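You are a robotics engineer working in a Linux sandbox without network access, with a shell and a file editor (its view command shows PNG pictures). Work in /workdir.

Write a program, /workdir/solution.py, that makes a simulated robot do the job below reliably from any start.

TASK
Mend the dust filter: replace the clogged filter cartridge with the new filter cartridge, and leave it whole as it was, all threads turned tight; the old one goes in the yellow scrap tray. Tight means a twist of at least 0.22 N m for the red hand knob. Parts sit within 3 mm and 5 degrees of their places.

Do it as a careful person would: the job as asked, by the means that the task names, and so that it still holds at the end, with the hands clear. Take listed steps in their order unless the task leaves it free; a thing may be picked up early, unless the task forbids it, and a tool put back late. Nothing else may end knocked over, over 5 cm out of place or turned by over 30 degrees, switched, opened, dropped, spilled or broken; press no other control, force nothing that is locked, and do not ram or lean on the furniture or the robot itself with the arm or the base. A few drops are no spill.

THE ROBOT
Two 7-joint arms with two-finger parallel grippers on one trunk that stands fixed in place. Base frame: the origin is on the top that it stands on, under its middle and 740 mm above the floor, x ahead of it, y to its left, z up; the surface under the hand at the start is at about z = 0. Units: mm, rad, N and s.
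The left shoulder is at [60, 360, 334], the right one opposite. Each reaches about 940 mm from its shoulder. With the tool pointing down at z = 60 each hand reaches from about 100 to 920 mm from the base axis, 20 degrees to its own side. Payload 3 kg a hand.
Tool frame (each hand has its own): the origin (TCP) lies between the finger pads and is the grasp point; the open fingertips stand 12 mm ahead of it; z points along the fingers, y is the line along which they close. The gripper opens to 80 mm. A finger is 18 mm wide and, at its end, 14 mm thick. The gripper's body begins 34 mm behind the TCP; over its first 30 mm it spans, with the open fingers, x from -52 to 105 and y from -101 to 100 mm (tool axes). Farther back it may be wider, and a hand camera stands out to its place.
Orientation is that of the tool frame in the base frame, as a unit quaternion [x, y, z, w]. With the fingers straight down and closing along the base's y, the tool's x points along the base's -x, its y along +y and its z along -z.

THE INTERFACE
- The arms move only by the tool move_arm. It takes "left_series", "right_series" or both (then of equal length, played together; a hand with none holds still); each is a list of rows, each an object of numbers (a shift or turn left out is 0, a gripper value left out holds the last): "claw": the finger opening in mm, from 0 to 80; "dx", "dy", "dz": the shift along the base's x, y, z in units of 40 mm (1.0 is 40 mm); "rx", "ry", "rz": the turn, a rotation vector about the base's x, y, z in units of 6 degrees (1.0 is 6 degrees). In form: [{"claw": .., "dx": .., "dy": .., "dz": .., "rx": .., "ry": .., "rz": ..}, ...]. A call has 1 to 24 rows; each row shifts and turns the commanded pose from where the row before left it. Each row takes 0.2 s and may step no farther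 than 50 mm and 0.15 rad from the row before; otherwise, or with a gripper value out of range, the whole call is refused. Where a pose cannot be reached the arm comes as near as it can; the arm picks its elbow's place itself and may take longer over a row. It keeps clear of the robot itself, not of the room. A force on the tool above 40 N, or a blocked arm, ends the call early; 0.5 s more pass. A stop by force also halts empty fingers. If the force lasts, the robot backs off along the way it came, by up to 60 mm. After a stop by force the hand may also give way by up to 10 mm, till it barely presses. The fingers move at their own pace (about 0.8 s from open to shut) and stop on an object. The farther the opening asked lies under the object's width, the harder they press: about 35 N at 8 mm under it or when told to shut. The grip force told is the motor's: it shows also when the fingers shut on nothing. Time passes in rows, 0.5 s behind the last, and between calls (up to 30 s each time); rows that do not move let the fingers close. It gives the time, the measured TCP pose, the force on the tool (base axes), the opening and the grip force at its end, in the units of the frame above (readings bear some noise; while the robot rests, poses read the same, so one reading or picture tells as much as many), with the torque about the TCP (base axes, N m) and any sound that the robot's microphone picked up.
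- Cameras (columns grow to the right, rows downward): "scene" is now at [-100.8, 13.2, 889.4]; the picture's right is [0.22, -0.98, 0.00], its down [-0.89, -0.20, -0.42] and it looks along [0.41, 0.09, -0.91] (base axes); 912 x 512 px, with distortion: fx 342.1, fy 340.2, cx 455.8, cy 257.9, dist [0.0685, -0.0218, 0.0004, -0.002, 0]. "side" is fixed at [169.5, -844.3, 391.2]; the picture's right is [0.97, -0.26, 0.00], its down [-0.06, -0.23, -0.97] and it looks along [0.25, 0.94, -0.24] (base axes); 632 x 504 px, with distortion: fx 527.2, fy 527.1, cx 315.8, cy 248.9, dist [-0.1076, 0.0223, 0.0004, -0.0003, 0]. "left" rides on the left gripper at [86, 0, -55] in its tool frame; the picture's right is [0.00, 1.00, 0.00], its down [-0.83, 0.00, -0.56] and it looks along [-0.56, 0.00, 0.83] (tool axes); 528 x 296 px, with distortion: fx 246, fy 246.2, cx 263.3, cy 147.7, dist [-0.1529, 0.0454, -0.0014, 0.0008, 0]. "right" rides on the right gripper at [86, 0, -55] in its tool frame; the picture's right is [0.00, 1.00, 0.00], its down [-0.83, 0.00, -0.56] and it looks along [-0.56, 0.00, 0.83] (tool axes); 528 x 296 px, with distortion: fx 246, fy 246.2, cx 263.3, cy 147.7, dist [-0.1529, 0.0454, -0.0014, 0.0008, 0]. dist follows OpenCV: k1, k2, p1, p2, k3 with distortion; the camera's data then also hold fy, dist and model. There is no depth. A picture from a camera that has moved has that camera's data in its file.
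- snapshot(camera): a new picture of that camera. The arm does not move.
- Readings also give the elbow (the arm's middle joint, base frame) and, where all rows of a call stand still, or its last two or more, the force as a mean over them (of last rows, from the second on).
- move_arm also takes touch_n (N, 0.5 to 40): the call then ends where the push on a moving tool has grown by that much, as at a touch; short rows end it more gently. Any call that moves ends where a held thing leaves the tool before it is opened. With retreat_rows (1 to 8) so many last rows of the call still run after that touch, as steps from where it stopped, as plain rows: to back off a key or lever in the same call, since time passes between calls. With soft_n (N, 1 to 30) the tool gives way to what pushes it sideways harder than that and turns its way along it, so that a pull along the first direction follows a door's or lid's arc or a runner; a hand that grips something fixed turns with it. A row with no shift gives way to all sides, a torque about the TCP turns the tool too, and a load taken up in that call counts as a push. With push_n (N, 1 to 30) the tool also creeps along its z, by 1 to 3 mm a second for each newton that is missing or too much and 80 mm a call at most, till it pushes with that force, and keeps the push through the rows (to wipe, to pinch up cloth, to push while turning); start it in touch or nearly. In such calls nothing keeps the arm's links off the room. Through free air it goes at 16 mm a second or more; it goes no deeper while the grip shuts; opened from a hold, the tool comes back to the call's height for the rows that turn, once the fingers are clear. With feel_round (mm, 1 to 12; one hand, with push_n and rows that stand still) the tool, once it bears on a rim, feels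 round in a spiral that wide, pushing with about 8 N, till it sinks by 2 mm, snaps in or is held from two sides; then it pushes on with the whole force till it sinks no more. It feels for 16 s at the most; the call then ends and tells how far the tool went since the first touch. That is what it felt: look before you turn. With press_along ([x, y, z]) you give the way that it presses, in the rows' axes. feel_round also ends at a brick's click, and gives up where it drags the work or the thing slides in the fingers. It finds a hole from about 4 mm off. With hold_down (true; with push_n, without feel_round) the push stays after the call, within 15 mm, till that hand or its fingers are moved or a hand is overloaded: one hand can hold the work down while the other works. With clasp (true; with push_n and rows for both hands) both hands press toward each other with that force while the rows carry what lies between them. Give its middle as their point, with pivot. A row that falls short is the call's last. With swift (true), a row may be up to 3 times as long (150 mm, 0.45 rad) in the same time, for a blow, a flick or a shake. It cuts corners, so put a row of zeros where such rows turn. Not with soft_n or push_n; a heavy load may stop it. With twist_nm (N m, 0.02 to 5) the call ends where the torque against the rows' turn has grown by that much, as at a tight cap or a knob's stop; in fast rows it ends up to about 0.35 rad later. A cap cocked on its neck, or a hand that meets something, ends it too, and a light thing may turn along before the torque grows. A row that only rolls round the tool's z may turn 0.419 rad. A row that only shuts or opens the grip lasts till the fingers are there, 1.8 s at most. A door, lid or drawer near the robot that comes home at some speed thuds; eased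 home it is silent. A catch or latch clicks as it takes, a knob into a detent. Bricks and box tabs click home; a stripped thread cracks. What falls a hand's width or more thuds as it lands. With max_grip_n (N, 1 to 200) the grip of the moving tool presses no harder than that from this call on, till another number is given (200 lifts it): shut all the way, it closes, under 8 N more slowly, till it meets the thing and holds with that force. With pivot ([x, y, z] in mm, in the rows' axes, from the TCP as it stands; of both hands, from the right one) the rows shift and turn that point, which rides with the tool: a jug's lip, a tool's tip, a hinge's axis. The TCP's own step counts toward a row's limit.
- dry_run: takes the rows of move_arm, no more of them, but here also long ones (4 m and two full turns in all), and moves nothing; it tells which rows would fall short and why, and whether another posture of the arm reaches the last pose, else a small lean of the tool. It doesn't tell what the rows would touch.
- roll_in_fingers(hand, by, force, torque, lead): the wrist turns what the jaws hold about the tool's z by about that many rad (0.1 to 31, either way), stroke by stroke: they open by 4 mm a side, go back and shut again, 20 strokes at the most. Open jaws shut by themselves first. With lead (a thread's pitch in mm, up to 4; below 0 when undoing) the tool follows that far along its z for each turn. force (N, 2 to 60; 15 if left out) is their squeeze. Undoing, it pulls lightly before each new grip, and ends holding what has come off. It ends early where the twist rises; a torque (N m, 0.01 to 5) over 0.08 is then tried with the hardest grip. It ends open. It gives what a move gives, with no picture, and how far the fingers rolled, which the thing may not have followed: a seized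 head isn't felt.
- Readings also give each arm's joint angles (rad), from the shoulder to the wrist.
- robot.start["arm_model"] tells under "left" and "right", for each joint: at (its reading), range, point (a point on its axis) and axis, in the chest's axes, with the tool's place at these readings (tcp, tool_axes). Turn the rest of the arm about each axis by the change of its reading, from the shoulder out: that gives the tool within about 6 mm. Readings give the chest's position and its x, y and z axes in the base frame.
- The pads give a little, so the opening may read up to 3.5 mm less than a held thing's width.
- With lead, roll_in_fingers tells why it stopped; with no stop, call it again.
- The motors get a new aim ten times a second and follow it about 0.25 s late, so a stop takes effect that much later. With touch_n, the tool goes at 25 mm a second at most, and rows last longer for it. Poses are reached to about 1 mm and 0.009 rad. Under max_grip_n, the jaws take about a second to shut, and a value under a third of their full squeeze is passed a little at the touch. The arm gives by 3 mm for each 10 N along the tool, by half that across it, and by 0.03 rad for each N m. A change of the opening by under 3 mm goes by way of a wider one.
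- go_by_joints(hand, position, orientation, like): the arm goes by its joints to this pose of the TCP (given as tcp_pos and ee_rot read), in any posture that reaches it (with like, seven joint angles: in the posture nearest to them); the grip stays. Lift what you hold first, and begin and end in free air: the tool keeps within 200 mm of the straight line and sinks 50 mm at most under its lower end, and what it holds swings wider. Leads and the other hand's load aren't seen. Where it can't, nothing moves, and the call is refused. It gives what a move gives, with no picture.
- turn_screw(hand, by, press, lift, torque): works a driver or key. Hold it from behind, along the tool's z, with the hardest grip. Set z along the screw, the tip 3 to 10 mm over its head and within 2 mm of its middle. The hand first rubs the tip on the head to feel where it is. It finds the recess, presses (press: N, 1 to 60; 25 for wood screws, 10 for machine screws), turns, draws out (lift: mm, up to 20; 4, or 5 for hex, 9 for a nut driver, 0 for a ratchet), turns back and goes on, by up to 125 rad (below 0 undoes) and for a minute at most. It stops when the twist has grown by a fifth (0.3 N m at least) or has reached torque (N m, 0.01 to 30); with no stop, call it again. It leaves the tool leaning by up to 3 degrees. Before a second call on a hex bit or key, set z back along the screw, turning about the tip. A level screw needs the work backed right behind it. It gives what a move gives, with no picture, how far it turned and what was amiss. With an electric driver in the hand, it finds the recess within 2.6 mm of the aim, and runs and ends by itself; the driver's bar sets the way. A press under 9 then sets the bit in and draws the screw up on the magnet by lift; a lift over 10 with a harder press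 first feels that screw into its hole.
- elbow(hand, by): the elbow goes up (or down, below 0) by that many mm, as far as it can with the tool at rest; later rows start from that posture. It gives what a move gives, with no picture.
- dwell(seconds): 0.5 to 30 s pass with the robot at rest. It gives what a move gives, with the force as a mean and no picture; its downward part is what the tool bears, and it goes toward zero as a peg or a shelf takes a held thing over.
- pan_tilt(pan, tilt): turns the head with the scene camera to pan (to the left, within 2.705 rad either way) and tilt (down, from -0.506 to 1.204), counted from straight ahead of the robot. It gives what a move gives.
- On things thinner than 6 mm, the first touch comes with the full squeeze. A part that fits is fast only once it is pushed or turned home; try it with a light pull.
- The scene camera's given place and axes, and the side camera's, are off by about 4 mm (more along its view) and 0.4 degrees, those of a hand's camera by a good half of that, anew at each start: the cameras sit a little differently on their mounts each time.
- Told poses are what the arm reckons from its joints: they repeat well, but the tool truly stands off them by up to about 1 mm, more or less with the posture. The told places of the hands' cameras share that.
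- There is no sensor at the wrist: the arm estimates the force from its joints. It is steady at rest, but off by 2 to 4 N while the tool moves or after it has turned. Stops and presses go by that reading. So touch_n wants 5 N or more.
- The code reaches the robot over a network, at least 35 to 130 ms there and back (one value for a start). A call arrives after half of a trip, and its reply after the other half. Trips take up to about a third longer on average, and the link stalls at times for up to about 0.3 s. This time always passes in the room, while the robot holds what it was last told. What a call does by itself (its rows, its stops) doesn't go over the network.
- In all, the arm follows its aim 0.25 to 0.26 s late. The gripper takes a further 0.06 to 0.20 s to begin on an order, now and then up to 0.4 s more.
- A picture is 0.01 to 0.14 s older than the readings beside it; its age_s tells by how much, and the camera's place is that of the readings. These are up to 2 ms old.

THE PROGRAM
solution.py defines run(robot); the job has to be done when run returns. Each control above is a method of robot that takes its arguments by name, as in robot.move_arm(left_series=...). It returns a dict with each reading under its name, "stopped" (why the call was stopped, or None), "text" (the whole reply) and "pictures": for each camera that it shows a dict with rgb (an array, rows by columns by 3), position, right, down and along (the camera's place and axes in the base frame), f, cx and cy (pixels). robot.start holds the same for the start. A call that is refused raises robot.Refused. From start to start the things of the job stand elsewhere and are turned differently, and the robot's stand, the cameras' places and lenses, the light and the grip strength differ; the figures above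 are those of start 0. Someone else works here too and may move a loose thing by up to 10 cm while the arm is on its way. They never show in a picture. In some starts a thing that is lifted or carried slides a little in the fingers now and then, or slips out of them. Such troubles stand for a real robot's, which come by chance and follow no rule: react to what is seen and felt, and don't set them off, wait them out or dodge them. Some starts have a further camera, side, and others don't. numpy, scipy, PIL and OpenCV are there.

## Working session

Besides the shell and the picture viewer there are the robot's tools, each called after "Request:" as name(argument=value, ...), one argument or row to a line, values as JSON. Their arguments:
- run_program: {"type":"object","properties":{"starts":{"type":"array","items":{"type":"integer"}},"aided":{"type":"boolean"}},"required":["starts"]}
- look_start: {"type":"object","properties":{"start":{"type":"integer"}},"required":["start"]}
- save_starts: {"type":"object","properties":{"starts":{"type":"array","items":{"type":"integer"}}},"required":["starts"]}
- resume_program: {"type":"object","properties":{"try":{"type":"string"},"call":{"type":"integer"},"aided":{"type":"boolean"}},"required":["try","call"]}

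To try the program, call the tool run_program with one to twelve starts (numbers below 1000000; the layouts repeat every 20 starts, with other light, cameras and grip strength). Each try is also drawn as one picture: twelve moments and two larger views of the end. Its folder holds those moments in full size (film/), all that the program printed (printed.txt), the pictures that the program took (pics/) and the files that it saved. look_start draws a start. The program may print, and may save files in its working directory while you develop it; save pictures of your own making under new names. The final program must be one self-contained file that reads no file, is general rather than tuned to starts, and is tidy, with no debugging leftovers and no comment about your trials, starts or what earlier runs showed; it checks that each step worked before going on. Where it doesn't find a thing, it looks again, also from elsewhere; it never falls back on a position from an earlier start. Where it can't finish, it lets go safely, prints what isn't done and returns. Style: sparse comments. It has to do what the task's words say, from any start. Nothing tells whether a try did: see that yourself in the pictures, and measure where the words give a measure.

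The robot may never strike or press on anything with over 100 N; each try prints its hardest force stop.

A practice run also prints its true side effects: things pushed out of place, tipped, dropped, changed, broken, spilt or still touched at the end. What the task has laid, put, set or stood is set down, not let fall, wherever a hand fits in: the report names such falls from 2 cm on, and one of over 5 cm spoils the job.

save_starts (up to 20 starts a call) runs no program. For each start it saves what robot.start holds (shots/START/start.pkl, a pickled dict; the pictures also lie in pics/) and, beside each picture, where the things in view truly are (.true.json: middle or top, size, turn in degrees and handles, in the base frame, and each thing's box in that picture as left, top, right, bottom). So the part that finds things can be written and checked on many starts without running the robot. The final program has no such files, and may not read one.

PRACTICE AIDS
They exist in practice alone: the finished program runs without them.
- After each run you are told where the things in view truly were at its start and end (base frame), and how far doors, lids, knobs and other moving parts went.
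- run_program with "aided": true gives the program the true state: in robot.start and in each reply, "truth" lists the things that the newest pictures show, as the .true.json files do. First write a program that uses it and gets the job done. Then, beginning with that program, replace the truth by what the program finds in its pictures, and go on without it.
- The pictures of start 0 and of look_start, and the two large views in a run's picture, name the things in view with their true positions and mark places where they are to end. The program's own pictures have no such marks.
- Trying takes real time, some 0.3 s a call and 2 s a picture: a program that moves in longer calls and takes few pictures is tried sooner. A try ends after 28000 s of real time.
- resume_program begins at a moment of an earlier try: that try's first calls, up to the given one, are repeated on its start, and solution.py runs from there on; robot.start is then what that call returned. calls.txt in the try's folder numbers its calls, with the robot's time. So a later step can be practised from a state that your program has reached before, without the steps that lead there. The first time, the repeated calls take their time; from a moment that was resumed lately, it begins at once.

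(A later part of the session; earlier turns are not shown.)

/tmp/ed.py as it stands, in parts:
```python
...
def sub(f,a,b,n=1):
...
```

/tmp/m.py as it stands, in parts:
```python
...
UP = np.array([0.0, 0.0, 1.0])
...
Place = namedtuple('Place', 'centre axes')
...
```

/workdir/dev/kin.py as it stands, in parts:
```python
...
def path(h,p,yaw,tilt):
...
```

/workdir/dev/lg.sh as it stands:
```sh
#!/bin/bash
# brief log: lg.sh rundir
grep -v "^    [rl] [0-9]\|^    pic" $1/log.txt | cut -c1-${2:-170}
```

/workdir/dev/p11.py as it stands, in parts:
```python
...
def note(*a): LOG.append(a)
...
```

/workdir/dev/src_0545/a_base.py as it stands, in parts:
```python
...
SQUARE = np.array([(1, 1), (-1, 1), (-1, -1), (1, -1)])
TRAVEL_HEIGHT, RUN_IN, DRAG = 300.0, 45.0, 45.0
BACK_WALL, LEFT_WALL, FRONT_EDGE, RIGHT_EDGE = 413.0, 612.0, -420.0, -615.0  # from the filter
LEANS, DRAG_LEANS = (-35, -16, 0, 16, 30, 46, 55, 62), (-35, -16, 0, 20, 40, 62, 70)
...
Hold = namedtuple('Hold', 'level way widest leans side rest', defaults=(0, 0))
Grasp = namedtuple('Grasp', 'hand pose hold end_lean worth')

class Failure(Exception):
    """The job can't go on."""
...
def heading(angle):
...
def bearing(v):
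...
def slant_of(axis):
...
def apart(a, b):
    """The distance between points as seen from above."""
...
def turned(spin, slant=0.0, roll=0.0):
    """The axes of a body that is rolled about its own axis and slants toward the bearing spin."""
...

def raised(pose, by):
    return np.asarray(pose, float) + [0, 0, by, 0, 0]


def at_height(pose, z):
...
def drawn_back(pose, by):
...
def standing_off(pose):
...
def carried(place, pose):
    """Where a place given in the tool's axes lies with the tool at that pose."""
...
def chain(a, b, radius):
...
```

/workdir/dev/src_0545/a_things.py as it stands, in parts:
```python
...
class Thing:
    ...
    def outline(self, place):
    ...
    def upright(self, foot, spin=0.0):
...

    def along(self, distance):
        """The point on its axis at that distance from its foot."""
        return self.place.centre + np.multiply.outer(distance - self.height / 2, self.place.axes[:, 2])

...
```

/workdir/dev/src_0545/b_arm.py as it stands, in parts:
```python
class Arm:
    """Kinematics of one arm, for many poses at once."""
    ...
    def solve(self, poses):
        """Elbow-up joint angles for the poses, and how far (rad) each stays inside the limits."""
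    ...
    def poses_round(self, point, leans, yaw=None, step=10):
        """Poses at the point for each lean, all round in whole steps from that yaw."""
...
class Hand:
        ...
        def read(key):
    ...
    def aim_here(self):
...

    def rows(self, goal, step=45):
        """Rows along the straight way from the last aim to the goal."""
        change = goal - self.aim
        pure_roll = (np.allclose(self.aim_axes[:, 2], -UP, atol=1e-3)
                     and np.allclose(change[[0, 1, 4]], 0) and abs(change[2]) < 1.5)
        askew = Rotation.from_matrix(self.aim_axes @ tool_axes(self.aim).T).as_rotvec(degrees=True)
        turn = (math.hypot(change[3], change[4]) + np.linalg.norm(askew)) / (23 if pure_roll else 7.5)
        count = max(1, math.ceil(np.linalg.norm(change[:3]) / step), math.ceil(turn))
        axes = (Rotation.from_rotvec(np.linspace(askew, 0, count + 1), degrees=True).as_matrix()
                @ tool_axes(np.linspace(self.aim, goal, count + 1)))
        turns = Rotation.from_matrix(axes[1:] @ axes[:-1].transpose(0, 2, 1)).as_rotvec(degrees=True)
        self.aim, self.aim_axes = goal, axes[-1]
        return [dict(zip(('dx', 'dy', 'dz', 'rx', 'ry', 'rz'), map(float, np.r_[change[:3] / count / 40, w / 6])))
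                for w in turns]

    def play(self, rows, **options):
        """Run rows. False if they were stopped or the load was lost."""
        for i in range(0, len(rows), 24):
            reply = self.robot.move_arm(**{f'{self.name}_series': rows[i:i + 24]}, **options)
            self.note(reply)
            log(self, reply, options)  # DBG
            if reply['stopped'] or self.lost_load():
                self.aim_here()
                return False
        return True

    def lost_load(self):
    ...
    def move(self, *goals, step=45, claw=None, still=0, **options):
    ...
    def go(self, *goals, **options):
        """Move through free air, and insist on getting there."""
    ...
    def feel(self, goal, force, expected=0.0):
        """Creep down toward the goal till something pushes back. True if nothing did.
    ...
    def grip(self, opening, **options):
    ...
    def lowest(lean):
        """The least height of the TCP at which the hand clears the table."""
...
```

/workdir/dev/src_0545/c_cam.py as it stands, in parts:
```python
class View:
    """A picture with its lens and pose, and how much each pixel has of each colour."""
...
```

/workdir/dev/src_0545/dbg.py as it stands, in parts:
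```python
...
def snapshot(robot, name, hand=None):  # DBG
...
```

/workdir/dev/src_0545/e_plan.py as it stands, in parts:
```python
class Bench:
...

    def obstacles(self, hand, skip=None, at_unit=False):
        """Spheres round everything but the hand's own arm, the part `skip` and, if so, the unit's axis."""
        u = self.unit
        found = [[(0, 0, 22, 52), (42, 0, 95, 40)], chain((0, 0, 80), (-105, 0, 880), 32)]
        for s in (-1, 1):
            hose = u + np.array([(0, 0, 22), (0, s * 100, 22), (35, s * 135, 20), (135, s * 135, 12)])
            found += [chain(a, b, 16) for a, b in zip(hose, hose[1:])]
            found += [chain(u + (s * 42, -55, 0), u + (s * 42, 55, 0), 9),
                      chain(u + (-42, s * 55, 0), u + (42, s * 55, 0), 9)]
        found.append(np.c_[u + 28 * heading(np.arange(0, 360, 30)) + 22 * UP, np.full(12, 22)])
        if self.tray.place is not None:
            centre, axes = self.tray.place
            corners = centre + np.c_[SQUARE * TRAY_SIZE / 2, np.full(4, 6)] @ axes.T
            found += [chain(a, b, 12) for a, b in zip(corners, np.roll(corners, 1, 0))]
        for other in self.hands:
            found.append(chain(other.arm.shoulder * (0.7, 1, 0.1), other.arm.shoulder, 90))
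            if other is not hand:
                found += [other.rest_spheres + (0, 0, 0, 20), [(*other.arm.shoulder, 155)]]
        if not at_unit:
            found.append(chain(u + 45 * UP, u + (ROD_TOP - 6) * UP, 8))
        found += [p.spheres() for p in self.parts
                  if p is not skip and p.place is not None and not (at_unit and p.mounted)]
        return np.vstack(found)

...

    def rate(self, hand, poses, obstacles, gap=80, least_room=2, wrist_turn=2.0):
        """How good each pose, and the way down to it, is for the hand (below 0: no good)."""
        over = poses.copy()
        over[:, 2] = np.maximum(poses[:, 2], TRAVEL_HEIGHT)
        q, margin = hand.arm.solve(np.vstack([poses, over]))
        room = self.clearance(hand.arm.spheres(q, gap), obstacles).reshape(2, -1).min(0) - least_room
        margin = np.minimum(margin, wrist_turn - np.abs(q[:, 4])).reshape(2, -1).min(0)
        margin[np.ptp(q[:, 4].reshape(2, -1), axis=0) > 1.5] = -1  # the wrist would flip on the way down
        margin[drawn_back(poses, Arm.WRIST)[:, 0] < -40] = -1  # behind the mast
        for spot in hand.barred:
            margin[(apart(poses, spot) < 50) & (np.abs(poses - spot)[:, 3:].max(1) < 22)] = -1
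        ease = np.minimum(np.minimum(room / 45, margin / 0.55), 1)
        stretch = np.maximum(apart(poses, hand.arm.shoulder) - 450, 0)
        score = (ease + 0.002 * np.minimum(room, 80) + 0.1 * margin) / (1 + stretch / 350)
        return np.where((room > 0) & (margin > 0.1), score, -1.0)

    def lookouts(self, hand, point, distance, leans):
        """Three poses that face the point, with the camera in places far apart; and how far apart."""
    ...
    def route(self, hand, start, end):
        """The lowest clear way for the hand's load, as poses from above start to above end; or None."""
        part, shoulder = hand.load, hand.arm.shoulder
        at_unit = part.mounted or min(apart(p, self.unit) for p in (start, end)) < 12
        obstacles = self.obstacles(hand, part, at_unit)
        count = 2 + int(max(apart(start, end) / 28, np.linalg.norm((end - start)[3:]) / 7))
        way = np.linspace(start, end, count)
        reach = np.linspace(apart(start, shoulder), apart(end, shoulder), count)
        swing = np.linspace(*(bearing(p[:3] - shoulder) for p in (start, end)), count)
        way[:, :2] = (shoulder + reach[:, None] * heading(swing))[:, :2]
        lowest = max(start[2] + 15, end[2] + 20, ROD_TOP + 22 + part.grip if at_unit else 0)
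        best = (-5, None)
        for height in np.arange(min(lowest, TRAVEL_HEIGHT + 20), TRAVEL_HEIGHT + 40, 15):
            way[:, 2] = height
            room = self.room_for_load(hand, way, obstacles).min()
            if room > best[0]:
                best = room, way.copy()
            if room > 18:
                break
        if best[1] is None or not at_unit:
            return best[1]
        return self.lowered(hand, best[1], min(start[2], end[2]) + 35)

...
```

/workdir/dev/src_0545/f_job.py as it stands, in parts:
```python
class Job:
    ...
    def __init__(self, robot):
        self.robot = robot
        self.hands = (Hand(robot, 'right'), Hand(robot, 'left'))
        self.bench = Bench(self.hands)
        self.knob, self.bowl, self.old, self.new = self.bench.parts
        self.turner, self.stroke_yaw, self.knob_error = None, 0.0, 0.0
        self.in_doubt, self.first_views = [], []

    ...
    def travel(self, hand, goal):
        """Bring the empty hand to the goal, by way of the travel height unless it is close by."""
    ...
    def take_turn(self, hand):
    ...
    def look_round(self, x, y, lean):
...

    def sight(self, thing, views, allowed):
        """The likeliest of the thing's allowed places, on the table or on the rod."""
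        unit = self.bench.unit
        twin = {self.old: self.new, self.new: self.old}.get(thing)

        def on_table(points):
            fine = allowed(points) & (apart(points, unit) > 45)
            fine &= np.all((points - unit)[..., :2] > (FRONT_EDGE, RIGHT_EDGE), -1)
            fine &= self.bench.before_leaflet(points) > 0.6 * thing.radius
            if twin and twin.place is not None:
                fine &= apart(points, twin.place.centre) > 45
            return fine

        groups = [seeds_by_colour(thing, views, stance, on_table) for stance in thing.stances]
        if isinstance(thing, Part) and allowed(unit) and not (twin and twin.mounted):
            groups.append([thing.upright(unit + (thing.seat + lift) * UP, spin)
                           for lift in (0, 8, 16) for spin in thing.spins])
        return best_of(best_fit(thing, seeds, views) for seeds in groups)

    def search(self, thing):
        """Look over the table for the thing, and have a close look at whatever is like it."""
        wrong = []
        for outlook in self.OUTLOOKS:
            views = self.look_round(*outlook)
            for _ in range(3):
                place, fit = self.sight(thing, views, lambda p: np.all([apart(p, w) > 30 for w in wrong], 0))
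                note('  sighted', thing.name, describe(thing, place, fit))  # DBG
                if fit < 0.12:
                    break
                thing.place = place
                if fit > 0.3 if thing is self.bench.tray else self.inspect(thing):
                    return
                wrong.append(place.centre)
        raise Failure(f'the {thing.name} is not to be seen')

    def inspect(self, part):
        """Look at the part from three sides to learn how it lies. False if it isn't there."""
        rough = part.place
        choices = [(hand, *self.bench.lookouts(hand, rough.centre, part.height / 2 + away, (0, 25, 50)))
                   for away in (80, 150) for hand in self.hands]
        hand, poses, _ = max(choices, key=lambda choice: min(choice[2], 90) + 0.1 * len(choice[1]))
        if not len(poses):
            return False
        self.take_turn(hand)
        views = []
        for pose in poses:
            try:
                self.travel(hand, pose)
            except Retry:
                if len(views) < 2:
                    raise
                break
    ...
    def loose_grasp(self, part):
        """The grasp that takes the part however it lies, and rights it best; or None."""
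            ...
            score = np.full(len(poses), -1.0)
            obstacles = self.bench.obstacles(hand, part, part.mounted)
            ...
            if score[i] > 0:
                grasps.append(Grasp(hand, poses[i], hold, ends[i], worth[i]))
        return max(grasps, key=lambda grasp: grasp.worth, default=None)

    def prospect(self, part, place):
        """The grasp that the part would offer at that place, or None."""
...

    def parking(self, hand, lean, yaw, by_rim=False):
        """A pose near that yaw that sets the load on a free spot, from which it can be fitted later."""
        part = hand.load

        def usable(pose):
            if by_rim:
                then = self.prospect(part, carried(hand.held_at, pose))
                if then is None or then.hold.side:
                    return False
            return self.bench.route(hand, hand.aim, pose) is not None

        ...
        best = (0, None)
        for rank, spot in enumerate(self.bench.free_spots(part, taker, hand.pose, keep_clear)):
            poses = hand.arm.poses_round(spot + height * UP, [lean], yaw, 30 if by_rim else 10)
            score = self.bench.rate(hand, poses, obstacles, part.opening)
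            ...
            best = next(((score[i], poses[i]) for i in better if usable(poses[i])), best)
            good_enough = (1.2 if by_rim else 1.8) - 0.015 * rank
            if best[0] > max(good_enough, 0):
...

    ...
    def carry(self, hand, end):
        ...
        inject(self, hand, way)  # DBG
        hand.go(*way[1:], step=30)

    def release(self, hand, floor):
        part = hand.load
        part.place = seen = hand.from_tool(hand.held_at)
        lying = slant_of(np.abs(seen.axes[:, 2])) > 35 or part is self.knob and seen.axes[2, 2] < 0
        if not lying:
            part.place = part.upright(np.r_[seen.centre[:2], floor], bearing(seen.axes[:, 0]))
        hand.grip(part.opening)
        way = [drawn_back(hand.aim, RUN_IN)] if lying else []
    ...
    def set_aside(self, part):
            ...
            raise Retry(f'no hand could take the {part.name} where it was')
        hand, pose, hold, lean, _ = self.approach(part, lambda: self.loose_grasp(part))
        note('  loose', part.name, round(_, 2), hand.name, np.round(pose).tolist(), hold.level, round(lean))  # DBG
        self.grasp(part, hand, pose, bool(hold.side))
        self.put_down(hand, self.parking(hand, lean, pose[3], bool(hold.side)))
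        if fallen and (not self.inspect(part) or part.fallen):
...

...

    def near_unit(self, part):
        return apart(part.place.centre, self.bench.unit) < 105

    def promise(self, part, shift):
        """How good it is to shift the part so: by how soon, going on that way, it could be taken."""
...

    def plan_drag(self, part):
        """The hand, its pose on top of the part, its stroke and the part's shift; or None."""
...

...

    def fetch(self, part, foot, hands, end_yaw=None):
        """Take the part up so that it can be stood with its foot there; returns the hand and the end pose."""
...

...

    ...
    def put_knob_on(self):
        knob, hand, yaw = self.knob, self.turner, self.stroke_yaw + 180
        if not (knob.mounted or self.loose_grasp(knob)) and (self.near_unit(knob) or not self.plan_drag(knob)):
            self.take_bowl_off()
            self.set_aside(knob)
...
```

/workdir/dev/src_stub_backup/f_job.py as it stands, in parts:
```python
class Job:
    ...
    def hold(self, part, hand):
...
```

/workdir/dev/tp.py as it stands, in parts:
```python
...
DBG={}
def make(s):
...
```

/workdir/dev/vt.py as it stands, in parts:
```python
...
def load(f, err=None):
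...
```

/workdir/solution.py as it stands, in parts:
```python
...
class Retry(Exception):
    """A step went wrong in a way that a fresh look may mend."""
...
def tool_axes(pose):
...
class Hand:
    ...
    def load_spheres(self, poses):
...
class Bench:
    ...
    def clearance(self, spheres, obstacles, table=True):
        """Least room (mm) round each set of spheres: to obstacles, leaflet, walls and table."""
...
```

```bash
cd /workdir; dev/lg.sh runs/035_start9 130 | grep "drag\|stance bowl\|RETRY\|loose\|parking" | cut -c1-125 | awk '!s[$0]++' | head -60; dev/lg.sh runs/035_start6 150 | grep -A14 "INJECT drop bowl"
```

```text
  parking knob 1.6 [188.0, 13.0, 16.0, 139.0, 0.0]
  loose bowl 1.01 right [327.0, 12.0, 148.0, 54.0, 30.0] 108 30
  parking bowl 1.76 [208.0, -107.0, 108.0, 54.0, 30.0]
RETRY the clogged cartridge slipped out of the fingers (injected) 179.0 195.9
  drag clogged cartridge 2.87 ('right', array([285., 124.,  73., -25.,   0.]), array([-30., -34.,   0.]))
RETRY no hand could take the clogged cartridge where it was 234.3 211.8
  loose clogged cartridge -0.56 right [248.0, 139.0, 32.0, 111.0, 30.0] 64 -45
  parking clogged cartridge 1.7 [128.0, 93.0, 70.0, 171.0, -45.0]
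RETRY the bowl slipped out of the fingers (injected) 379.4 338.1
  stance bowl [90.8, -91.4, 40.0] slant 90 spin 121 fit 0.51 ERR [-1.2, 0.6, -0.5] tilt 90 dspin -21
  drag bowl 2.79 ('left', array([ 89., -95.,  89.,   3.,  62.]), array([ 41., -19.,   0.]))
RETRY no hand could take the bowl where it was 419.8 432.7
  stance bowl [101.8, -97.8, 40.0] slant 90 spin 121 fit 0.54 ERR [-1.2, 0.2, 0.5] tilt 90 dspin -21
  drag bowl 2.8 ('left', array([ 100., -101.,   89.,    5.,   62.]), array([ 41., -19.,   0.]))
RETRY no hand could take the bowl where it was 470.6 483.4
  stance bowl [141.2, -116.6, 40.0] slant 90 spin 121 fit 0.56 ERR [-0.8, 0.4, 0.5] tilt 90 dspin -21
  drag bowl 3.2 ('right', array([ 144., -117.,   89.,   -0.,   70.]), array([ 26., -37.,   0.]))
RETRY no hand could take the bowl where it was 531.3 496.9
  stance bowl [141.0, -116.9, 40.0] slant 90 spin 121 fit 0.56 ERR [-1.0, 0.1, 0.5] tilt 90 dspin -21
RETRY no hand could take the bowl where it was 580.4 544.4
  stance bowl [141.6, -117.3, 40.0] slant 90 spin 121 fit 0.56 ERR [-0.4, 0.7, 0.5] tilt 90 dspin -21
  drag bowl 3.2 ('right', array([ 144., -117.,   89.,   -1.,   70.]), array([ 26., -37.,   0.]))
RETRY no hand could take the bowl where it was 628.8 593.3
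  stance bowl [142.5, -118.5, 40.0] slant 90 spin 121 fit 0.56 ERR [-0.5, 0.5, 0.5] tilt 90 dspin -21
  drag bowl 3.2 ('right', array([ 145., -119.,   89.,   -1.,   70.]), array([ 26., -37.,   0.]))
RETRY no hand could take the bowl where it was 678.4 641.8
  stance bowl [143.1, -119.5, 40.0] slant 90 spin 121 fit 0.55 ERR [-0.9, 0.5, 0.5] tilt 90 dspin -21
  drag bowl 3.2 ('right', array([ 146., -120.,   89.,   -1.,   62.]), array([ 26., -37.,   0.]))
RETRY no hand could take the bowl where it was 727.7 691.5
  stance bowl [143.4, -119.7, 40.0] slant 90 spin 121 fit 0.56 ERR [-0.6, 0.3, 0.5] tilt 90 dspin -21
RETRY no hand could take the bowl where it was 775.2 740.4
  stance bowl [144.2, -121.0, 40.0] slant 90 spin 121 fit 0.56 ERR [-0.8, 0.0, 0.5] tilt 90 dspin -21
  drag bowl 3.2 ('right', array([ 147., -121.,   89.,   -1.,   62.]), array([ 26., -37.,   0.]))
RETRY no hand could take the bowl where it was 823.0 788.0
  stance bowl [144.6, -121.3, 40.0] slant 90 spin 121 fit 0.56 ERR [-0.4, 0.7, 0.5] tilt 90 dspin -21
  drag bowl 3.2 ('right', array([ 147., -121.,   89.,   -2.,   62.]), array([ 26., -37.,   0.]))
RETRY no hand could take the bowl where it was 870.6 835.8
  stance bowl [144.8, -121.6, 40.0] slant 90 spin 121 fit 0.56 ERR [-1.2, 0.4, 0.5] tilt 90 dspin -21
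  drag bowl 3.2 ('right', array([ 147., -122.,   89.,   -2.,   62.]), array([ 26., -37.,   0.]))
RETRY no hand could take the bowl where it was 919.2 883.8
  stance bowl [145.4, -121.9, 40.0] slant 89 spin 124 fit 0.56 ERR [-0.6, 0.1, 0.5] tilt 90 dspin -18
  drag bowl 3.2 ('right', array([ 148., -122.,   89.,   -2.,   62.]), array([ 26., -37.,   0.]))
RETRY no hand could take the bowl where it was 966.5 931.8
  stance bowl [145.9, -123.0, 40.0] slant 90 spin 121 fit 0.56 ERR [-1.1, 0.0, 0.5] tilt 90 dspin -21
  drag bowl 3.2 ('right', array([ 147., -121.,   90.,   52.,   40.]), array([ 26., -37.,   0.]))
RETRY no hand could take the bowl where it was 1014.4 979.0
  stance bowl [170.7, -157.2, 40.0] slant 90 spin 121 fit 0.56 ERR [-0.3, 0.8, 0.5] tilt 90 dspin -21
  loose bowl -0.11 right [141.0, -113.0, 44.0, 125.0, 30.0] 108 -60
  parking bowl 1.8 [148.0, -127.0, 108.0, 195.0, -60.0]
RETRY the bowl slipped out of the fingers 1061.0 1027.2
  stance bowl [161.8, -175.3, 40.0] slant 89 spin 111 fit 0.55 ERR [-1.2, 0.7, 0.0] tilt 90 dspin -18
  loose bowl 0.07 right [143.0, -125.0, 44.0, 112.0, 30.0] 108 -60
  parking bowl 1.82 [148.0, -107.0, 108.0, 192.0, -60.0]
  stance bowl [140.2, -107.7, 54.0] slant 0 spin -160 fit 0.56 ERR [-0.8, 0.3, 0.0] tilt 0 dspin -28
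RETRY the knob slipped out of the fingers (injected) 1191.5 1075.9
INJECT drop bowl [250. -46. 295.  54.  30.] [278. -38.   0.]
RETRY the bowl slipped out of the fingers (injected) 169.0 22.8
  sighted bowl [257.5, -107.3, 40.0] slant 89 spin -105 fit 0.11 ERR [-3.5, -63.3, -80.0] tilt 24 dspin 25
  sighted bowl [248.4, 51.4, 40.0] slant 90 spin 118 fit 0.12 ERR [-12.6, 95.4, -80.0] tilt 24 dspin 33
  sighted bowl [252.2, -110.5, 53.0] slant 139 spin -131 fit 0.13 ERR [-8.8, -66.5, -67.0] tilt 24 dspin 0
  stance bowl [275.5, -42.8, 102.0] slant 0 spin -6 fit 0.08 ERR [14.5, 1.2, -18.0] tilt 24 dspin -19
  askew bowl [274.5, -42.1, 94.1] slant 5 spin 7 fit 0.12 ERR [13.5, 1.9, -25.9] tilt 24 dspin -5
  sighted bowl [247.7, 14.4, 40.0] slant 90 spin 51 fit 0.12 ERR [-13.3, 58.4, -80.0] tilt 24 dspin -33
  sighted bowl [276.7, -39.7, 94.0] slant 0 spin 18 fit 0.18 ERR [15.7, 4.3, -26.0] tilt 24 dspin 5
  stance bowl [264.4, -43.6, 94.0] slant 0 spin 50 fit 0.07 ERR [3.4, 0.4, -26.0] tilt 24 dspin -34
  askew bowl [259.2, -42.9, 119.5] slant 25 spin 30 fit 0.39 ERR [-1.8, 1.1, -0.5] tilt 24 dspin 17
  locate bowl [262.4, -44.4, 119.5] slant 25 spin 26 fit 0.45 ERR [1.4, -0.4, -0.5] tilt 24 dspin 13
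  pinpoint bowl [262.4, -44.4, 119.5] slant 25 spin 26 fit 0.45 ERR [1.4, -0.4, -0.5] tilt 24 dspin 13
  loose bowl 0.89 left [241.0, -53.0, 172.0, 18.0, 0.0] 108 25
  plan clogged cartridge 2.35 ('left', [278.0, -38.0, 104.0, -40.0, 55.0], [293.0, 249.0, 68.0, -50.0, 55.0])
```

View /workdir/start0/pics/000_scene.png

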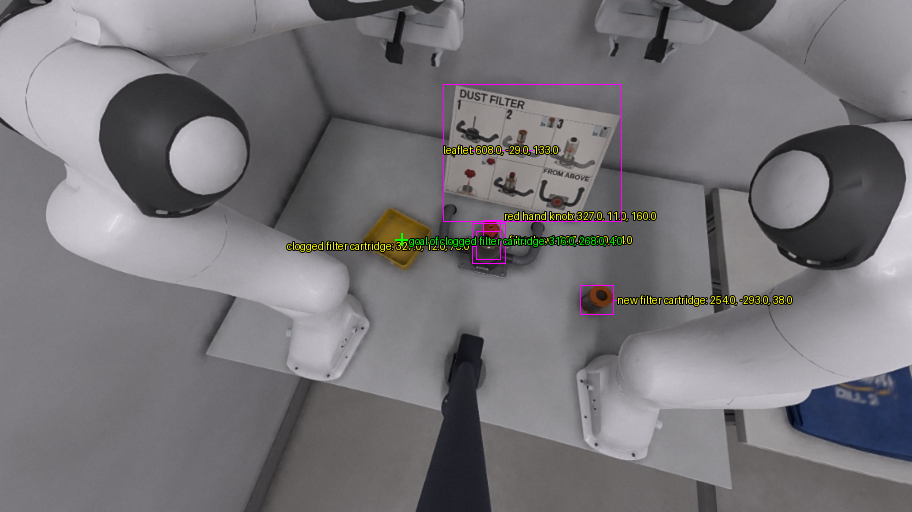

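```bash
cd /workdir; dev/lg.sh runs/035_start16 150 | tail -12; ls runs/035_start16 runs/035_start16/pics | head -50; cat dev/sheet.py | head -30
```

```text
  gauge 1.2
STEP take the knob off 44.9
  knob [326.9, 11.8, 159.9] slant 0 spin 54 fit 0.77 ERR [-0.1, -0.2, -0.1] tilt 0 dspin 0
  parking knob 1.63 [207.0, 112.0, 16.0, 8.0, 0.0]
INJECT drop knob [316.  24. 203. 178.   0.] [327.  12.   0.]
RETRY the knob slipped out of the fingers (injected) 139.1 23.9
  sighted knob [195.6, -311.2, 16.0] slant 44 spin -34 fit 0.07 ERR [251.6, -389.2, 4.0] tilt 180 dspin -14
  sighted knob [224.9, -250.0, 19.0] slant 89 spin -138 fit 0.06 ERR [280.9, -328.0, 7.0] tilt 180 dspin 25
  sighted knob [333.6, 14.3, 168.0] slant 0 spin 52 fit 0.00 ERR [389.6, -63.7, 156.0] tilt 180 dspin 0
  sighted knob [-51.6, 82.0, 19.0] slant 89 spin -62 fit 0.49 ERR [4.4, 4.0, 7.0] tilt 180 dspin 29
  sighted knob none
  sighted knob none
runs/035_start16:
calls.txt
film
film.png
log.txt
pics
printed.txt
s001.pkl
s002.pkl
s003.pkl
s004.pkl
s005.pkl
s006.pkl
s007.pkl
s008.pkl
s009.pkl
s010.pkl
s011.pkl
s012.pkl
s013.pkl
s014.pkl
s015.pkl
s016.pkl
s017.pkl
s018.pkl
s019.pkl
s020.pkl
s021.pkl
solution.py

runs/035_start16/pics:
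000_left.json
000_left.png
000_right.json
000_right.png
000_scene.json
000_scene.png
000_side.json
000_side.png
003_right.json
003_right.png
005_left.json
005_left.png
012_left.json
012_left.png
014_left.json
014_left.png
016_left.json
016_left.png
024_right.json
import sys, pickle, glob, cv2, numpy as np
def load(f):
    if f.endswith('.pkl'): return pickle.load(open(f,'rb'))['rgb'][:,:,::-1].copy()
    return cv2.imread(f)
def sheet(files, out, cols=3, scale=1.0, crop=None):
    ims=[]
    for f in files:
        im=load(f) if isinstance(f,str) else f
        if crop: im=im[crop[1]:crop[3],crop[0]:crop[2]]
        im=cv2.resize(im,None,fx=scale,fy=scale,interpolation=cv2.INTER_CUBIC if scale>1 else cv2.INTER_AREA)
        if isinstance(f,str): cv2.putText(im,'/'.join(f.split('/')[-3:])[-34:],(3,12),0,0.4,(0,255,255),1)
        ims.append(im)
    h=max(i.shape[0] for i in ims); w=max(i.shape[1] for i in ims)
    rows=(len(ims)+cols-1)//cols
    W=np.zeros((rows*h,cols*w,3),np.uint8)
    for k,i in enumerate(ims): W[(k//cols)*h:(k//cols)*h+i.shape[0],(k%cols)*w:(k%cols)*w+i.shape[1]]=i
    cv2.imwrite(out,W)
if __name__=='__main__':
    sheet(sys.argv[4:], sys.argv[1], int(sys.argv[2]), float(sys.argv[3]))
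```

```bash
cd /workdir; cat > /tmp/a.py <<'E'
import sys; sys.path.insert(0,'dev')
from tp import *
job=make(16); b=job.bench; b.leaflet_width=420
for x in (60,0,-60,-120):
    row=[]
    for y in range(-540,600,60):
        s=''
        for away in (80,150,240,330):
            r=max((b.lookouts(h,np.array([x,y,16.]),12+away,(0,25,50))[1],len(b.lookouts(h,np.array([x,y,16.]),12+away,(0,25,50))[0])) for h in job.hands)
            s+='.' if not r[1] else str(int(min(r[0],99)//10))
        row.append(s)
    print('%5d'%x,' '.join(row),flush=True)
print('     ',' '.join('%4d'%y for y in range(-540,600,60)))
E
python3 /tmp/a.py
```

```text
   60 3999 3999 .699 ..99 .399 0399 0999 0999 1969 1969 0999 0699 0999 0399 .399 ..99 ..59 ..09 ..09
    0 3999 1399 .099 ..99 .059 .059 .099 .099 .399 .399 .399 .099 .099 .059 ..59 ..09 ..09 ...7 ...0
  -60 1699 0399 0059 ..09 ..09 ..09 ..09 ..59 ..59 ..59 ..59 ..57 ..07 ..07 ..07 ...9 ...7 ...0 ....
 -120 0399 0059 .009 ..09 ...0 ...0 ..07 ..07 ..57 ..00 ..07 ..07 ..07 ...0 ...0 .... .... .... ....
      -540 -480 -420 -360 -300 -240 -180 -120  -60    0   60  120  180  240  300  360  420  480  540
```

```bash
cd /workdir; cat > /tmp/e.py <<'E'
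import sys; sys.path.insert(0,'dev')
from ed import sub
# rows with a coarse turn, and the robot's own check
sub('b_arm.py','''    def rows(self, goal, step=45):''','''    def rows(self, goal, step=45, turn_step=7.5):''')
sub('b_arm.py','''(23 if pure_roll else 7.5)''','''max(23 * pure_roll, turn_step)''')
sub('b_arm.py','''    def play(self, rows, **options):''','''    def can_pass(self, *goals):
        """Whether the robot finds the straight ways to these goals in reach, and clear of itself."""
        kept = self.aim, self.aim_axes
        rows = [row for goal in goals for row in self.rows(goal, 170, 35)]
        self.aim, self.aim_axes = kept
        return len(rows) <= 24 and 'every row is in reach' in self.robot.dry_run(**{f'{self.name}_series': rows})['text']

    def play(self, rows, **options):''')
sub('e_plan.py','''    def obstacles(self, hand, skip=None, at_unit=False):
        """Spheres round everything but the hand's own arm, the part `skip` and, if so, the unit's axis."""
        u = self.unit
        found = [[(0, 0, 22, 52), (42, 0, 95, 40)], chain((0, 0, 80), (-105, 0, 880), 32)]
''','''    def robot_spheres(self, hand):
        """Spheres well round the mast, the arms' bases and the other arm at rest."""
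        found = [[(0, 0, 22, 52), (42, 0, 95, 40)], chain((0, 0, 80), (-105, 0, 880), 32)]
        for other in self.hands:
            found.append(chain(other.arm.shoulder * (0.7, 1, 0.1), other.arm.shoulder, 90))
            if other is not hand:
                found += [other.rest_spheres + (0, 0, 0, 20), [(*other.arm.shoulder, 155)]]
        return np.vstack(found)

    def obstacles(self, hand, skip=None, at_unit=False, cramped=False):
        """Spheres round everything but the hand's own arm, the part `skip` and, if so, the unit's axis."""
        u = self.unit
        found = [self.robot_spheres(hand) - (0, 0, 0, 50 * cramped)]
''')
sub('e_plan.py','''        for other in self.hands:
            found.append(chain(other.arm.shoulder * (0.7, 1, 0.1), other.arm.shoulder, 90))
            if other is not hand:
                found += [other.rest_spheres + (0, 0, 0, 20), [(*other.arm.shoulder, 155)]]
        if not at_unit:''','''        if not at_unit:''')
sub('e_plan.py','''    def rate(self, hand, poses, obstacles, gap=80, least_room=2, wrist_turn=2.0):''','''    def rate(self, hand, poses, obstacles, gap=80, least_room=2, wrist_turn=2.0, cramped=False):''')
sub('e_plan.py','''        margin[drawn_back(poses, Arm.WRIST)[:, 0] < -40] = -1  # behind the mast
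''','''        if not cramped:
            margin[drawn_back(poses, Arm.WRIST)[:, 0] < -40] = -1  # behind the mast
''')
sub('e_plan.py','''            if room > best[0]:
                best = room, way.copy()
''','''            if np.abs(np.diff(hand.arm.solve(way)[0][:, 4])).max() > 0.3:  # the wrist would flip
                continue
            if room > best[0]:
                best = room, way.copy()
''')
sub('f_job.py','''        hand.go(*way[1:], step=30)
''','''        try:
            hand.go(*way[1:], step=30)
        except Retry:
            if not hand.lost_load():
                reached = np.linalg.norm(way - hand.pose, axis=1).argmin()
                hand.go(*way[max(reached - 1, 0)::-1], step=30)
                hand.barred.append(end)
            raise
''')
sub('f_job.py','''                           for lift in (0, 8, 16) for spin in thing.spins])
''','''                           for lift in (0, 8, 16) for spin in thing.spins])
            if thing is self.bowl:  # cocked on the cartridge
                groups.append([Place(unit + 17 * heading(a) + 120 * UP, turned(a, 24)) for a in range(0, 360, 30)])
''')
sub('f_job.py','''        for outlook in self.OUTLOOKS:
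            views = self.look_round(*outlook)
            for _ in range(3):
''','''        for views in self.overviews():
            for _ in range(3):
''')
sub('f_job.py','''    def sight(self, thing, views, allowed):''','''    def overviews(self):
        for i, outlook in enumerate(self.OUTLOOKS):
            yield self.look_round(*outlook)
            if i == 1:
                self.robot.pan_tilt(pan=0, tilt=1.15)
                DBG['tag'] = 'head'  # DBG
                yield [View(snapshot(self.robot, 'scene'))]  # DBG
                yield [View(self.robot.snapshot(camera='scene')['pictures']['scene'])]  # FINAL

    def sight(self, thing, views, allowed):''')
sub('f_job.py','''        choices = [(hand, *self.bench.lookouts(hand, rough.centre, part.height / 2 + away, (0, 25, 50)))
                   for away in (80, 150) for hand in self.hands]
        hand, poses, _ = max(choices, key=lambda choice: min(choice[2], 90) + 0.1 * len(choice[1]))
        if not len(poses):
            return False
''','''        choices = []
        for away, hand in product((80, 150, 240, 330), self.hands):
            poses, spacing = self.bench.lookouts(hand, rough.centre, part.height / 2 + away, (0, 25, 50))
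            if len(poses):
                choices.append((min(spacing, 90) - away / 6, hand, poses))
        if not choices:
            return False
        _, hand, poses = max(choices, key=lambda choice: choice[0])
''')
E
python3 /tmp/e.py; cat dev/ed.py; cat dev/p11.py; cat dev/inj_drop.py dev/inj3.py
```

```text
import re
def sub(f,a,b,n=1):
    p='/workdir/src/'+f; s=open(p).read()
    assert s.count(a)>=1,(f,a)
    assert n!=1 or s.count(a)==1,(f,a,s.count(a))
    open(p,'w').write(s.replace(a,b))
"""bowl off / on planning over the layouts"""
import sys; sys.path.insert(0,'/workdir/dev')
from tp import *
LOG=[]
def note(*a): LOG.append(a)
import tp; tp.note=note
for s in range(int(sys.argv[1]),int(sys.argv[2])):
    job=make(s); b=job.bench; u=b.unit; b.leaflet_width=LEAFLET_WIDTH; t=time.time()
    def virtual(hand,part,pose):
        hand.aim=pose.copy(); hand.pose=pose.copy(); hand.axes=tool_axes(pose); hand.gap=part.width; hand.take(part)
    def park(hand,part,lean,yaw):
        end=job.parking(hand,lean,yaw); sc=LOG[-1][2]
        part.place=part.upright(end[:3]*(1,1,0)); part.mounted=False; hand.load=None
        return end,sc
    h=job.turner; virtual(h,job.knob,np.r_[u+200*UP,job.stroke_yaw+180,0]); ek,sk=park(h,job.knob,0,job.stroke_yaw+90)
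    g=job.loose_grasp(job.bowl); virtual(g.hand,job.bowl,g.pose); eb,sb=park(g.hand,job.bowl,g.end_lean,g.pose[3])
    job.plan(job.old,b.tray.along(4),job.hands); so=LOG[-1][2]
    job.old.place=job.old.upright(b.tray.along(4)); job.old.mounted=False
    job.plan(job.new,u+40*UP,job.hands); sn=LOG[-1][2]
    job.new.place=job.new.upright(u+40*UP); job.new.mounted=True
    p=job.plan(job.bowl,u+40*UP,[job.turner]); sp=LOG[-1][2]
    print(s,'knob',np.round(ek[[0,1,3]]),sk,'pick',g.hand.name[0],round(g.pose[3]),round(g.pose[4]),'park',np.round(eb[[0,1,3]]),sb,'old',so,'new',sn,'refit',round(p[1][3]),round(p[2][3]),sp,'net',round(eb[3]-g.pose[3]+p[2][3]-p[1][3]),'%.0fs'%(time.time()-t),flush=True)
DBG['dropped'] = set()
def inject(job, hand, way):
    part = hand.load
    if part.name in DBG['dropped'] or part.name not in WHICH: return
    DBG['dropped'].add(part.name)
    rng = np.random.default_rng(int(abs(job.robot.start['right_tcp_pos'][0] * 10 + job.robot.start['left_tcp_pos'][1] * 1000 + job.hands[0].camera_error[0] * 1e5)) + len(part.name))
    if part is job.knob:
        hand.go(hand.aim + np.r_[rng.uniform(12, 45) * heading(rng.uniform(0, 360)), 0, 0])
    else:
        k = int(len(way) * rng.uniform(0.6, 0.95))
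        hand.go(*way[1:k + 1])
        hand.move(hand.aim + (0, 0, 0, 0, -rng.uniform(35, 50)))
    note('INJECT drop', part.name, np.round(hand.pose))
    hand.play([{'claw': 80.0}, {}, {}, {}])
    hand.play([{'claw': 0.0}])
    hand.gap = 0.0
    raise Retry(f'the {part.name} slipped out of the fingers (injected)')
DBG['dropped'] = set()
WHO = {635: 'bowl', 445: 'new cartridge', 568: 'knob', 481: 'knob', 570: 'bowl', 469: 'new cartridge', 566: 'bowl', 547: 'new cartridge', 531: 'bowl', 561: 'knob', 576: 'knob', 493: 'bowl', 514: 'new cartridge', 552: 'knob', 533: 'bowl', 500: 'new cartridge'}
def inject(job, hand, way):
    part, b = hand.load, job.bench
    if DBG['dropped'] or part.name != WHO.get(round(job.robot.start['right_tcp_pos'][0]), 'bowl'): return
    DBG['dropped'].add(part.name)
    u = b.unit
    y = max(b.leaflet.place.centre[1] - 370, u[1] - 540)
    lean = 0 if part is job.knob else hand.aim[4] - 90
    hand.go(at_height(hand.aim, 380))
    goal = np.array([u[0] + 270, y, 380, 80 if lean else 0, lean], float)
    hand.swing(goal, hand.arm.solve(goal)[0][0])
    goal[3] = 90 if lean else 0
    hand.move(goal, at_height(goal, (hand.lowest(lean) + 6) if lean else 50), step=25)
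    centre = hand.from_tool(hand.held_at).centre
    hand.grip(80); hand.go(at_height(hand.aim, 300))
    z = max(part.radius - 3, 34)
    push = np.array([centre[0] - part.radius - 50, centre[1], z, -165, 62])
    job.travel(hand, raised(push, 100)); hand.grip(0); hand.move(push)
    hand.move(np.r_[u[0] + 440 - 2 * part.radius, push[1:]], touch_n=8)
    note('INJECT push', part.name, np.round(hand.pose), u)
    hand.aim_here(); hand.move(hand.aim - (30, 0, 0, 0, 0))
    raise Retry(f'the {part.name} slipped out of the fingers (injected)')
```

```bash
cd /workdir; cat > /tmp/e.py <<'E'
import sys,re; sys.path.insert(0,'dev')
from ed import sub
sub('a_base.py',"""Grasp = namedtuple('Grasp', 'hand pose hold end_lean worth')""","""# With the hand at `end_lean`, the part is left `tilt` from upright.
Grasp = namedtuple('Grasp', 'hand pose hold end_lean tilt worth')""")
sub('a_things.py','''    def along(self, distance):''','''    def resting(self, place):
        """How it comes to rest when it is let go at that place."""
        z, slant, roll = min(self.stances, key=lambda stance: abs(stance[1] - slant_of(place.axes[:, 2])))
        return Place(np.r_[place.centre[:2], z], turned(bearing(place.axes[:, 2]), slant, roll))

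    def along(self, distance):''')
sub('f_job.py','Grasp(hand, poses[i], hold, ends[i], worth[i])','Grasp(hand, poses[i], hold, ends[i], tilt[i] + hold.rest, worth[i])')
sub('f_job.py','''    def parking(self, hand, lean, yaw, by_rim=False):
        """A pose near that yaw that sets the load on a free spot, from which it can be fitted later."""
        part = hand.load

        def usable(pose):
            if by_rim:
                then = self.prospect(part, carried(hand.held_at, pose))
                if then is None or then.hold.side:
                    return False
''','''    def parking(self, hand, lean, yaw, tilt=0):
        """A pose near that yaw that sets the load on a free spot, from which it can be righted or fitted later."""
        part, lying = hand.load, tilt > 16

        def usable(pose):
            if lying:
                then = self.prospect(part, part.resting(carried(hand.held_at, pose)))
                if then is None or then.tilt > max(tilt - 25, 16):
                    return False
''')
sub('f_job.py','30 if by_rim else 10','30 if lying else 10')
sub('f_job.py','(1.2 if by_rim else 1.8)','(1.2 if lying else 1.8)')
sub('f_job.py','''        hand, pose, hold, lean, _ = self.approach''','''        hand, pose, hold, lean, tilt, _ = self.approach''')
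sub('f_job.py','''hold.level, round(lean))''','''hold.level, round(lean), round(tilt))''')
sub('f_job.py','self.parking(hand, lean, pose[3], bool(hold.side))','self.parking(hand, lean, pose[3], tilt)')
s=open('src/f_job.py').read()
a=s.index('    def plan_drag(self, part):'); b=s.index('    def fetch(self, part')
s=s[:a]+'''    def drags(self, part, cramped=False):
        """Ways to drag the part, the best first: the hand, its pose on top, its stroke and the part's shift."""
        centre, axes = part.place
        top = np.r_[centre[:2], part.outline(part.place)[:, 2].max() + 9]
        line = bearing(axes[:, 2])
        rolls = heading(line + 90) * (part is not self.knob and abs(axes[2, 2]) < 0.5)
        found = []
        for stroke in DRAG * heading(line + np.arange(0, 360, 30)):
            lag = rolls * (rolls @ stroke) / 2
            worth = self.promise(part, stroke - lag)
            for hand in self.hands if worth > -np.inf else ():
                poses = drawn_back(hand.arm.poses_round(top - lag / 2, DRAG_LEANS, step=18), 3)
                obstacles = self.bench.obstacles(hand, part, cramped=cramped)
                stops = (standing_off(poses), 80), (poses, 0), (shifted(poses, stroke), 0)
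                score = np.min([self.bench.rate(hand, stop, obstacles, gap, 0, 3, cramped) for stop, gap in stops], 0)
                merit = worth + 0.6 * np.minimum(score, 1) / (1 + np.abs(poses[:, 4]) / 40)
                for pose, way in self.dragged:  # if it still lies where it was dragged, do it differently
                    repeats = (np.abs(poses[:, 4] - pose[4]) < 12) + 0.7 * np.allclose(way, stroke, atol=10)
                    merit -= 0.3 * repeats * (apart(poses, pose) < 15)
                best = [i for i in np.argsort(-merit) if score[i] > 0][:15]
                found += [(merit[i], (hand, poses[i], stroke, stroke - lag)) for i in best]
        return [drag for _, drag in sorted(found, key=lambda entry: -entry[0])]

    def drag(self, part):
        """Press on the part with shut fingers, and slide or roll it toward where it can be taken."""
        def way_down(pose):
            return [at_height(standing_off(pose), TRAVEL_HEIGHT), standing_off(pose), raised(pose, 22)]

        cramped = part.place.centre[0] < NEAR_ROBOT
        self.take_turn(None)
        for rank, (hand, pose, stroke, shift) in enumerate(self.drags(part, cramped)):  # DBG
        for hand, pose, stroke, shift in self.drags(part, cramped):  # FINAL
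            end = shifted(pose, stroke)
            if not cramped or hand.can_pass(*way_down(pose), pose, end, *way_down(end)[::-1], hand.rest):
                break
        else:
            raise Failure(f'no hand gets at the {part.name}')
        note('  drag', part.name, cramped, 'rank', rank, hand.name, np.round(pose), np.round(stroke))  # DBG
        self.dragged.append((pose, stroke))
        over, beside, above = way_down(pose)
        hand.go(over, beside) if cramped else self.travel(hand, beside)
        try:
            hand.grip(0, max_grip_n=200)
            hand.go(above, step=20)
            if not hand.feel(at_height(pose, max(pose[2] - 12, hand.lowest(pose[4]))), 7, 22):
                hand.move(shifted(hand.aim, stroke), step=6, push_n=7, press_along=[0, 0, -1])
                hand.aim_here()
                part.place = Place(part.place.centre + shift, part.place.axes)
        finally:
            hand.go(*way_down(hand.aim)[::-1], *[hand.rest] * cramped, step=30)

'''+s[b:]
open('src/f_job.py','w').write(s)
sub('f_job.py','''        self.in_doubt, self.first_views = [], []''','''        self.in_doubt, self.first_views, self.dragged = [], [], []''')
sub('f_job.py','''        if not (knob.mounted or self.loose_grasp(knob)) and (self.near_unit(knob) or not self.plan_drag(knob)):
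''','''        in_the_lee = not knob.mounted and self.near_unit(knob, 170) and not self.loose_grasp(knob)
        if in_the_lee and (self.near_unit(knob) or not self.drags(knob)):
''')
sub('f_job.py','''    def near_unit(self, part):
        return apart(part.place.centre, self.bench.unit) < 105''','''    def near_unit(self, part, within=105):
        return apart(part.place.centre, self.bench.unit) < within''')
sub('a_base.py','''def raised(pose, by):
    return np.asarray(pose, float) + [0, 0, by, 0, 0]
''','''def shifted(pose, by):
    return pose + np.r_[by, 0, 0]


def raised(pose, by):
    return shifted(pose, by * UP)
''')
sub('a_base.py','TRAVEL_HEIGHT, RUN_IN, DRAG = 300.0, 45.0, 45.0','TRAVEL_HEIGHT, RUN_IN, DRAG, NEAR_ROBOT = 300.0, 45.0, 45.0, 150.0')
E
python3 /tmp/e.py; sed -i 's/\[hand.rest\] \* cramped/[hand.rest] * int(cramped)/' src/f_job.py
cat > /tmp/a.py <<'E'
import sys; sys.path.insert(0,'dev')
import tp
E
sed -i "s|^src=.*|src=''.join(l for f in sorted(glob.glob('/workdir/src/[a-f]_*.py')) for l in open(f) if not l.rstrip().endswith('# FINAL'))|" dev/tp.py
(python3 dev/p11.py 0 10 > /tmp/o1 &  python3 dev/p11.py 10 20 > /tmp/o2; wait; cat /tmp/o1 /tmp/o2)
```

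```text
0 knob [207. 112.  99.] 1.82 pick r 54 30 park [167. -68.  54.] 1.8 old 2.36 new 3.76 refit 50 50 3.62 net 0 1s
1 knob [407. 152.  91.] 1.67 pick r 54 30 park [167. -68.  54.] 1.8 old 2.25 new 2.36 refit 50 50 3.62 net 0 1s
2 knob [187. 142. 108.] 1.59 pick r 54 30 park [127.  62.  54.] 1.84 old 2.38 new 2.82 refit 50 50 4.2 net 0 2s
3 knob [337. 152.  96.] 1.74 pick r 54 30 park [157.  -8.  54.] 1.88 old 1.78 new 2.62 refit 60 60 3.62 net 0 1s
4 knob [ 417. -228.  105.] 1.64 pick r 54 30 park [157. -48.  54.] 1.68 old 1.83 new 3.63 refit 40 40 3.64 net 0 2s
5 knob [207.  12. 181.] 1.65 pick r 54 30 park [167. -88.  54.] 1.69 old 2.18 new 2.91 refit 60 60 3.31 net 0 1s
6 knob [197.  82. -19.] 1.69 pick r 54 30 park [157. -98.  54.] 1.59 old 2.32 new 3.31 refit 70 70 3.04 net 0 2s
7 knob [207.  -8. 101.] 1.58 pick r 54 30 park [ 187. -108.   54.] 1.63 old 2.11 new 4.55 refit 60 60 3.1 net 0 2s
8 knob [207.  12.  55.] 1.7 pick r -18 30 park [167. 132. -18.] 1.98 old 2.31 new 3.54 refit -20 -20 3.98 net 0 1s
9 knob [187.  12.  39.] 1.56 pick r 54 30 park [ 207. -108.   54.] 1.75 old 2.35 new 3.81 refit 60 60 3.49 net 0 1s
10 knob [167. 142. 108.] 1.3 pick r 54 30 park [127.  62.  54.] 1.84 old 2.17 new 1.22 refit 50 50 4.2 net 0 2s
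11 knob [207.  62.  95.] 1.92 pick r 54 30 park [167. -58.  54.] 1.86 old 2.31 new 3.6 refit 50 50 3.81 net 0 1s
12 knob [187.  -8. 121.] 1.52 pick r 54 30 park [ 367. -348.   54.] 1.7 old 2.22 new 1.88 refit 10 10 3.87 net 0 2s
13 knob [207.  12. 181.] 1.65 pick r 54 30 park [167. -88.  54.] 1.69 old 2.19 new 2.88 refit 60 60 3.31 net 0 1s
14 knob [337. 152.  96.] 1.74 pick r 54 30 park [ 357. -328.   54.] 1.66 old 2.0 new 2.3 refit 20 20 3.53 net 0 1s
15 knob [207. 112.  99.] 1.82 pick r 54 30 park [167. -88.  54.] 1.69 old 2.35 new 4.53 refit 60 60 3.31 net 0 1s
16 knob [207. 112.  99.] 1.82 pick r 54 30 park [187. -28.  54.] 1.79 old 2.51 new 3.43 refit 30 30 4.22 net 0 1s
17 knob [207. 112.  99.] 1.82 pick r 54 30 park [187. -28.  54.] 1.79 old 2.3 new 2.59 refit 30 30 4.22 net 0 1s
18 knob [347. -58. 138.] 1.6 pick r 54 30 park [127.  62.  54.] 1.84 old 2.19 new 3.33 refit 50 50 4.2 net 0 2s
19 knob [187.  12.  39.] 1.56 pick r 54 30 park [ 207. -108.   54.] 1.75 old 2.3 new 4.49 refit 60 60 3.49 net 0 1s
```

```bash
cd /workdir; cat > dev/inj4.py <<'E'
DBG['dropped'] = set()
CASES = {}
def inject(job, hand, way):
    part, b = hand.load, job.bench
    seed = round(job.robot.start['right_tcp_pos'][0])
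    name, target = CASES.get(seed, ('knob', (40, 100)))
    if DBG['dropped'] or part.name != name: return
    DBG['dropped'].add(part.name)
    hand.go(at_height(hand.aim, 330))
    hand.go(np.r_[260, 150 * hand.arm.side, 340, hand.aim[3:]])
    target = np.array([*target, 0.])
    for k in range(10):
        poses = hand.arm.poses_round(target + (k * 15, 0, part.grip + 30), (0, 25, 50, 65), step=20)
        centres = poses[:, :3] + tool_axes(poses) @ hand.held_at.centre
        poses[:, :2] -= (centres - poses[:, :3])[:, :2]
        score = b.rate(hand, poses, b.obstacles(hand, part, cramped=True), 60, 0, 3, True)
        score[b.clearance(hand.load_spheres(poses), b.robot_spheres(hand), table=False) < -5] = -1
        if part is not job.knob: score[np.abs(poses[:, 4] - hand.aim[4]) < 24] = -1
        good = [p for p in poses[np.argsort(-score)][:min(20, (score > 0).sum())]]
        pose = next((p for p in good if hand.can_pass(at_height(p, 330), p, at_height(p, 330), hand.rest)), None)
        if pose is not None: break
    else:
        note('INJECT none'); return
    hand.move(at_height(pose, 330), pose)
    note('INJECT drop', part.name, np.round(hand.pose), np.round(b.unit))
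    hand.play([{'claw': 80.0}, {}, {}, {}])
    hand.load = None
    hand.move(at_height(pose, 330), hand.rest)
    raise Retry(f'the {part.name} slipped out of the fingers (injected)')
E
python3 - <<'E' >> dev/inj4.py
import pickle
cases=[('knob',(80,26)),('knob',(70,-30)),('bowl',(20,190)),('knob',(-20,-90)),('knob',(-50,90)),('bowl',(10,110)),('new cartridge',(0,-130)),('clogged cartridge',(30,130)),('bowl',(20,-150)),('knob',(40,200)),('new cartridge',(85,-20)),('bowl',(100,-40))]
starts=[2,6,10,13,16,18,0,1,3,4,5,7]
print('CASES.update(',{round(pickle.load(open(f'/workdir/shots/{s}/start.pkl','rb'))['right_tcp_pos'][0]):c for s,c in zip(starts,cases)},')')
E
tail -1 dev/inj4.py; python3 dev/build.py dev solution.py dev/inj4.py; python3 -m pyflakes solution.py 2>/dev/null | head; python3 -c "import ast;ast.parse(open('solution.py').read())"
```

```text
CASES.update( {568: ('knob', (-50, 90)), 566: ('knob', (70, -30)), 456: ('bowl', (20, 190)), 576: ('knob', (-20, -90)), 533: ('bowl', (10, 110)), 635: ('new cartridge', (0, -130)), 445: ('clogged cartridge', (30, 130)), 481: ('bowl', (100, -40)), 570: ('knob', (40, 200)), 469: ('new cartridge', (85, -20))} )
```

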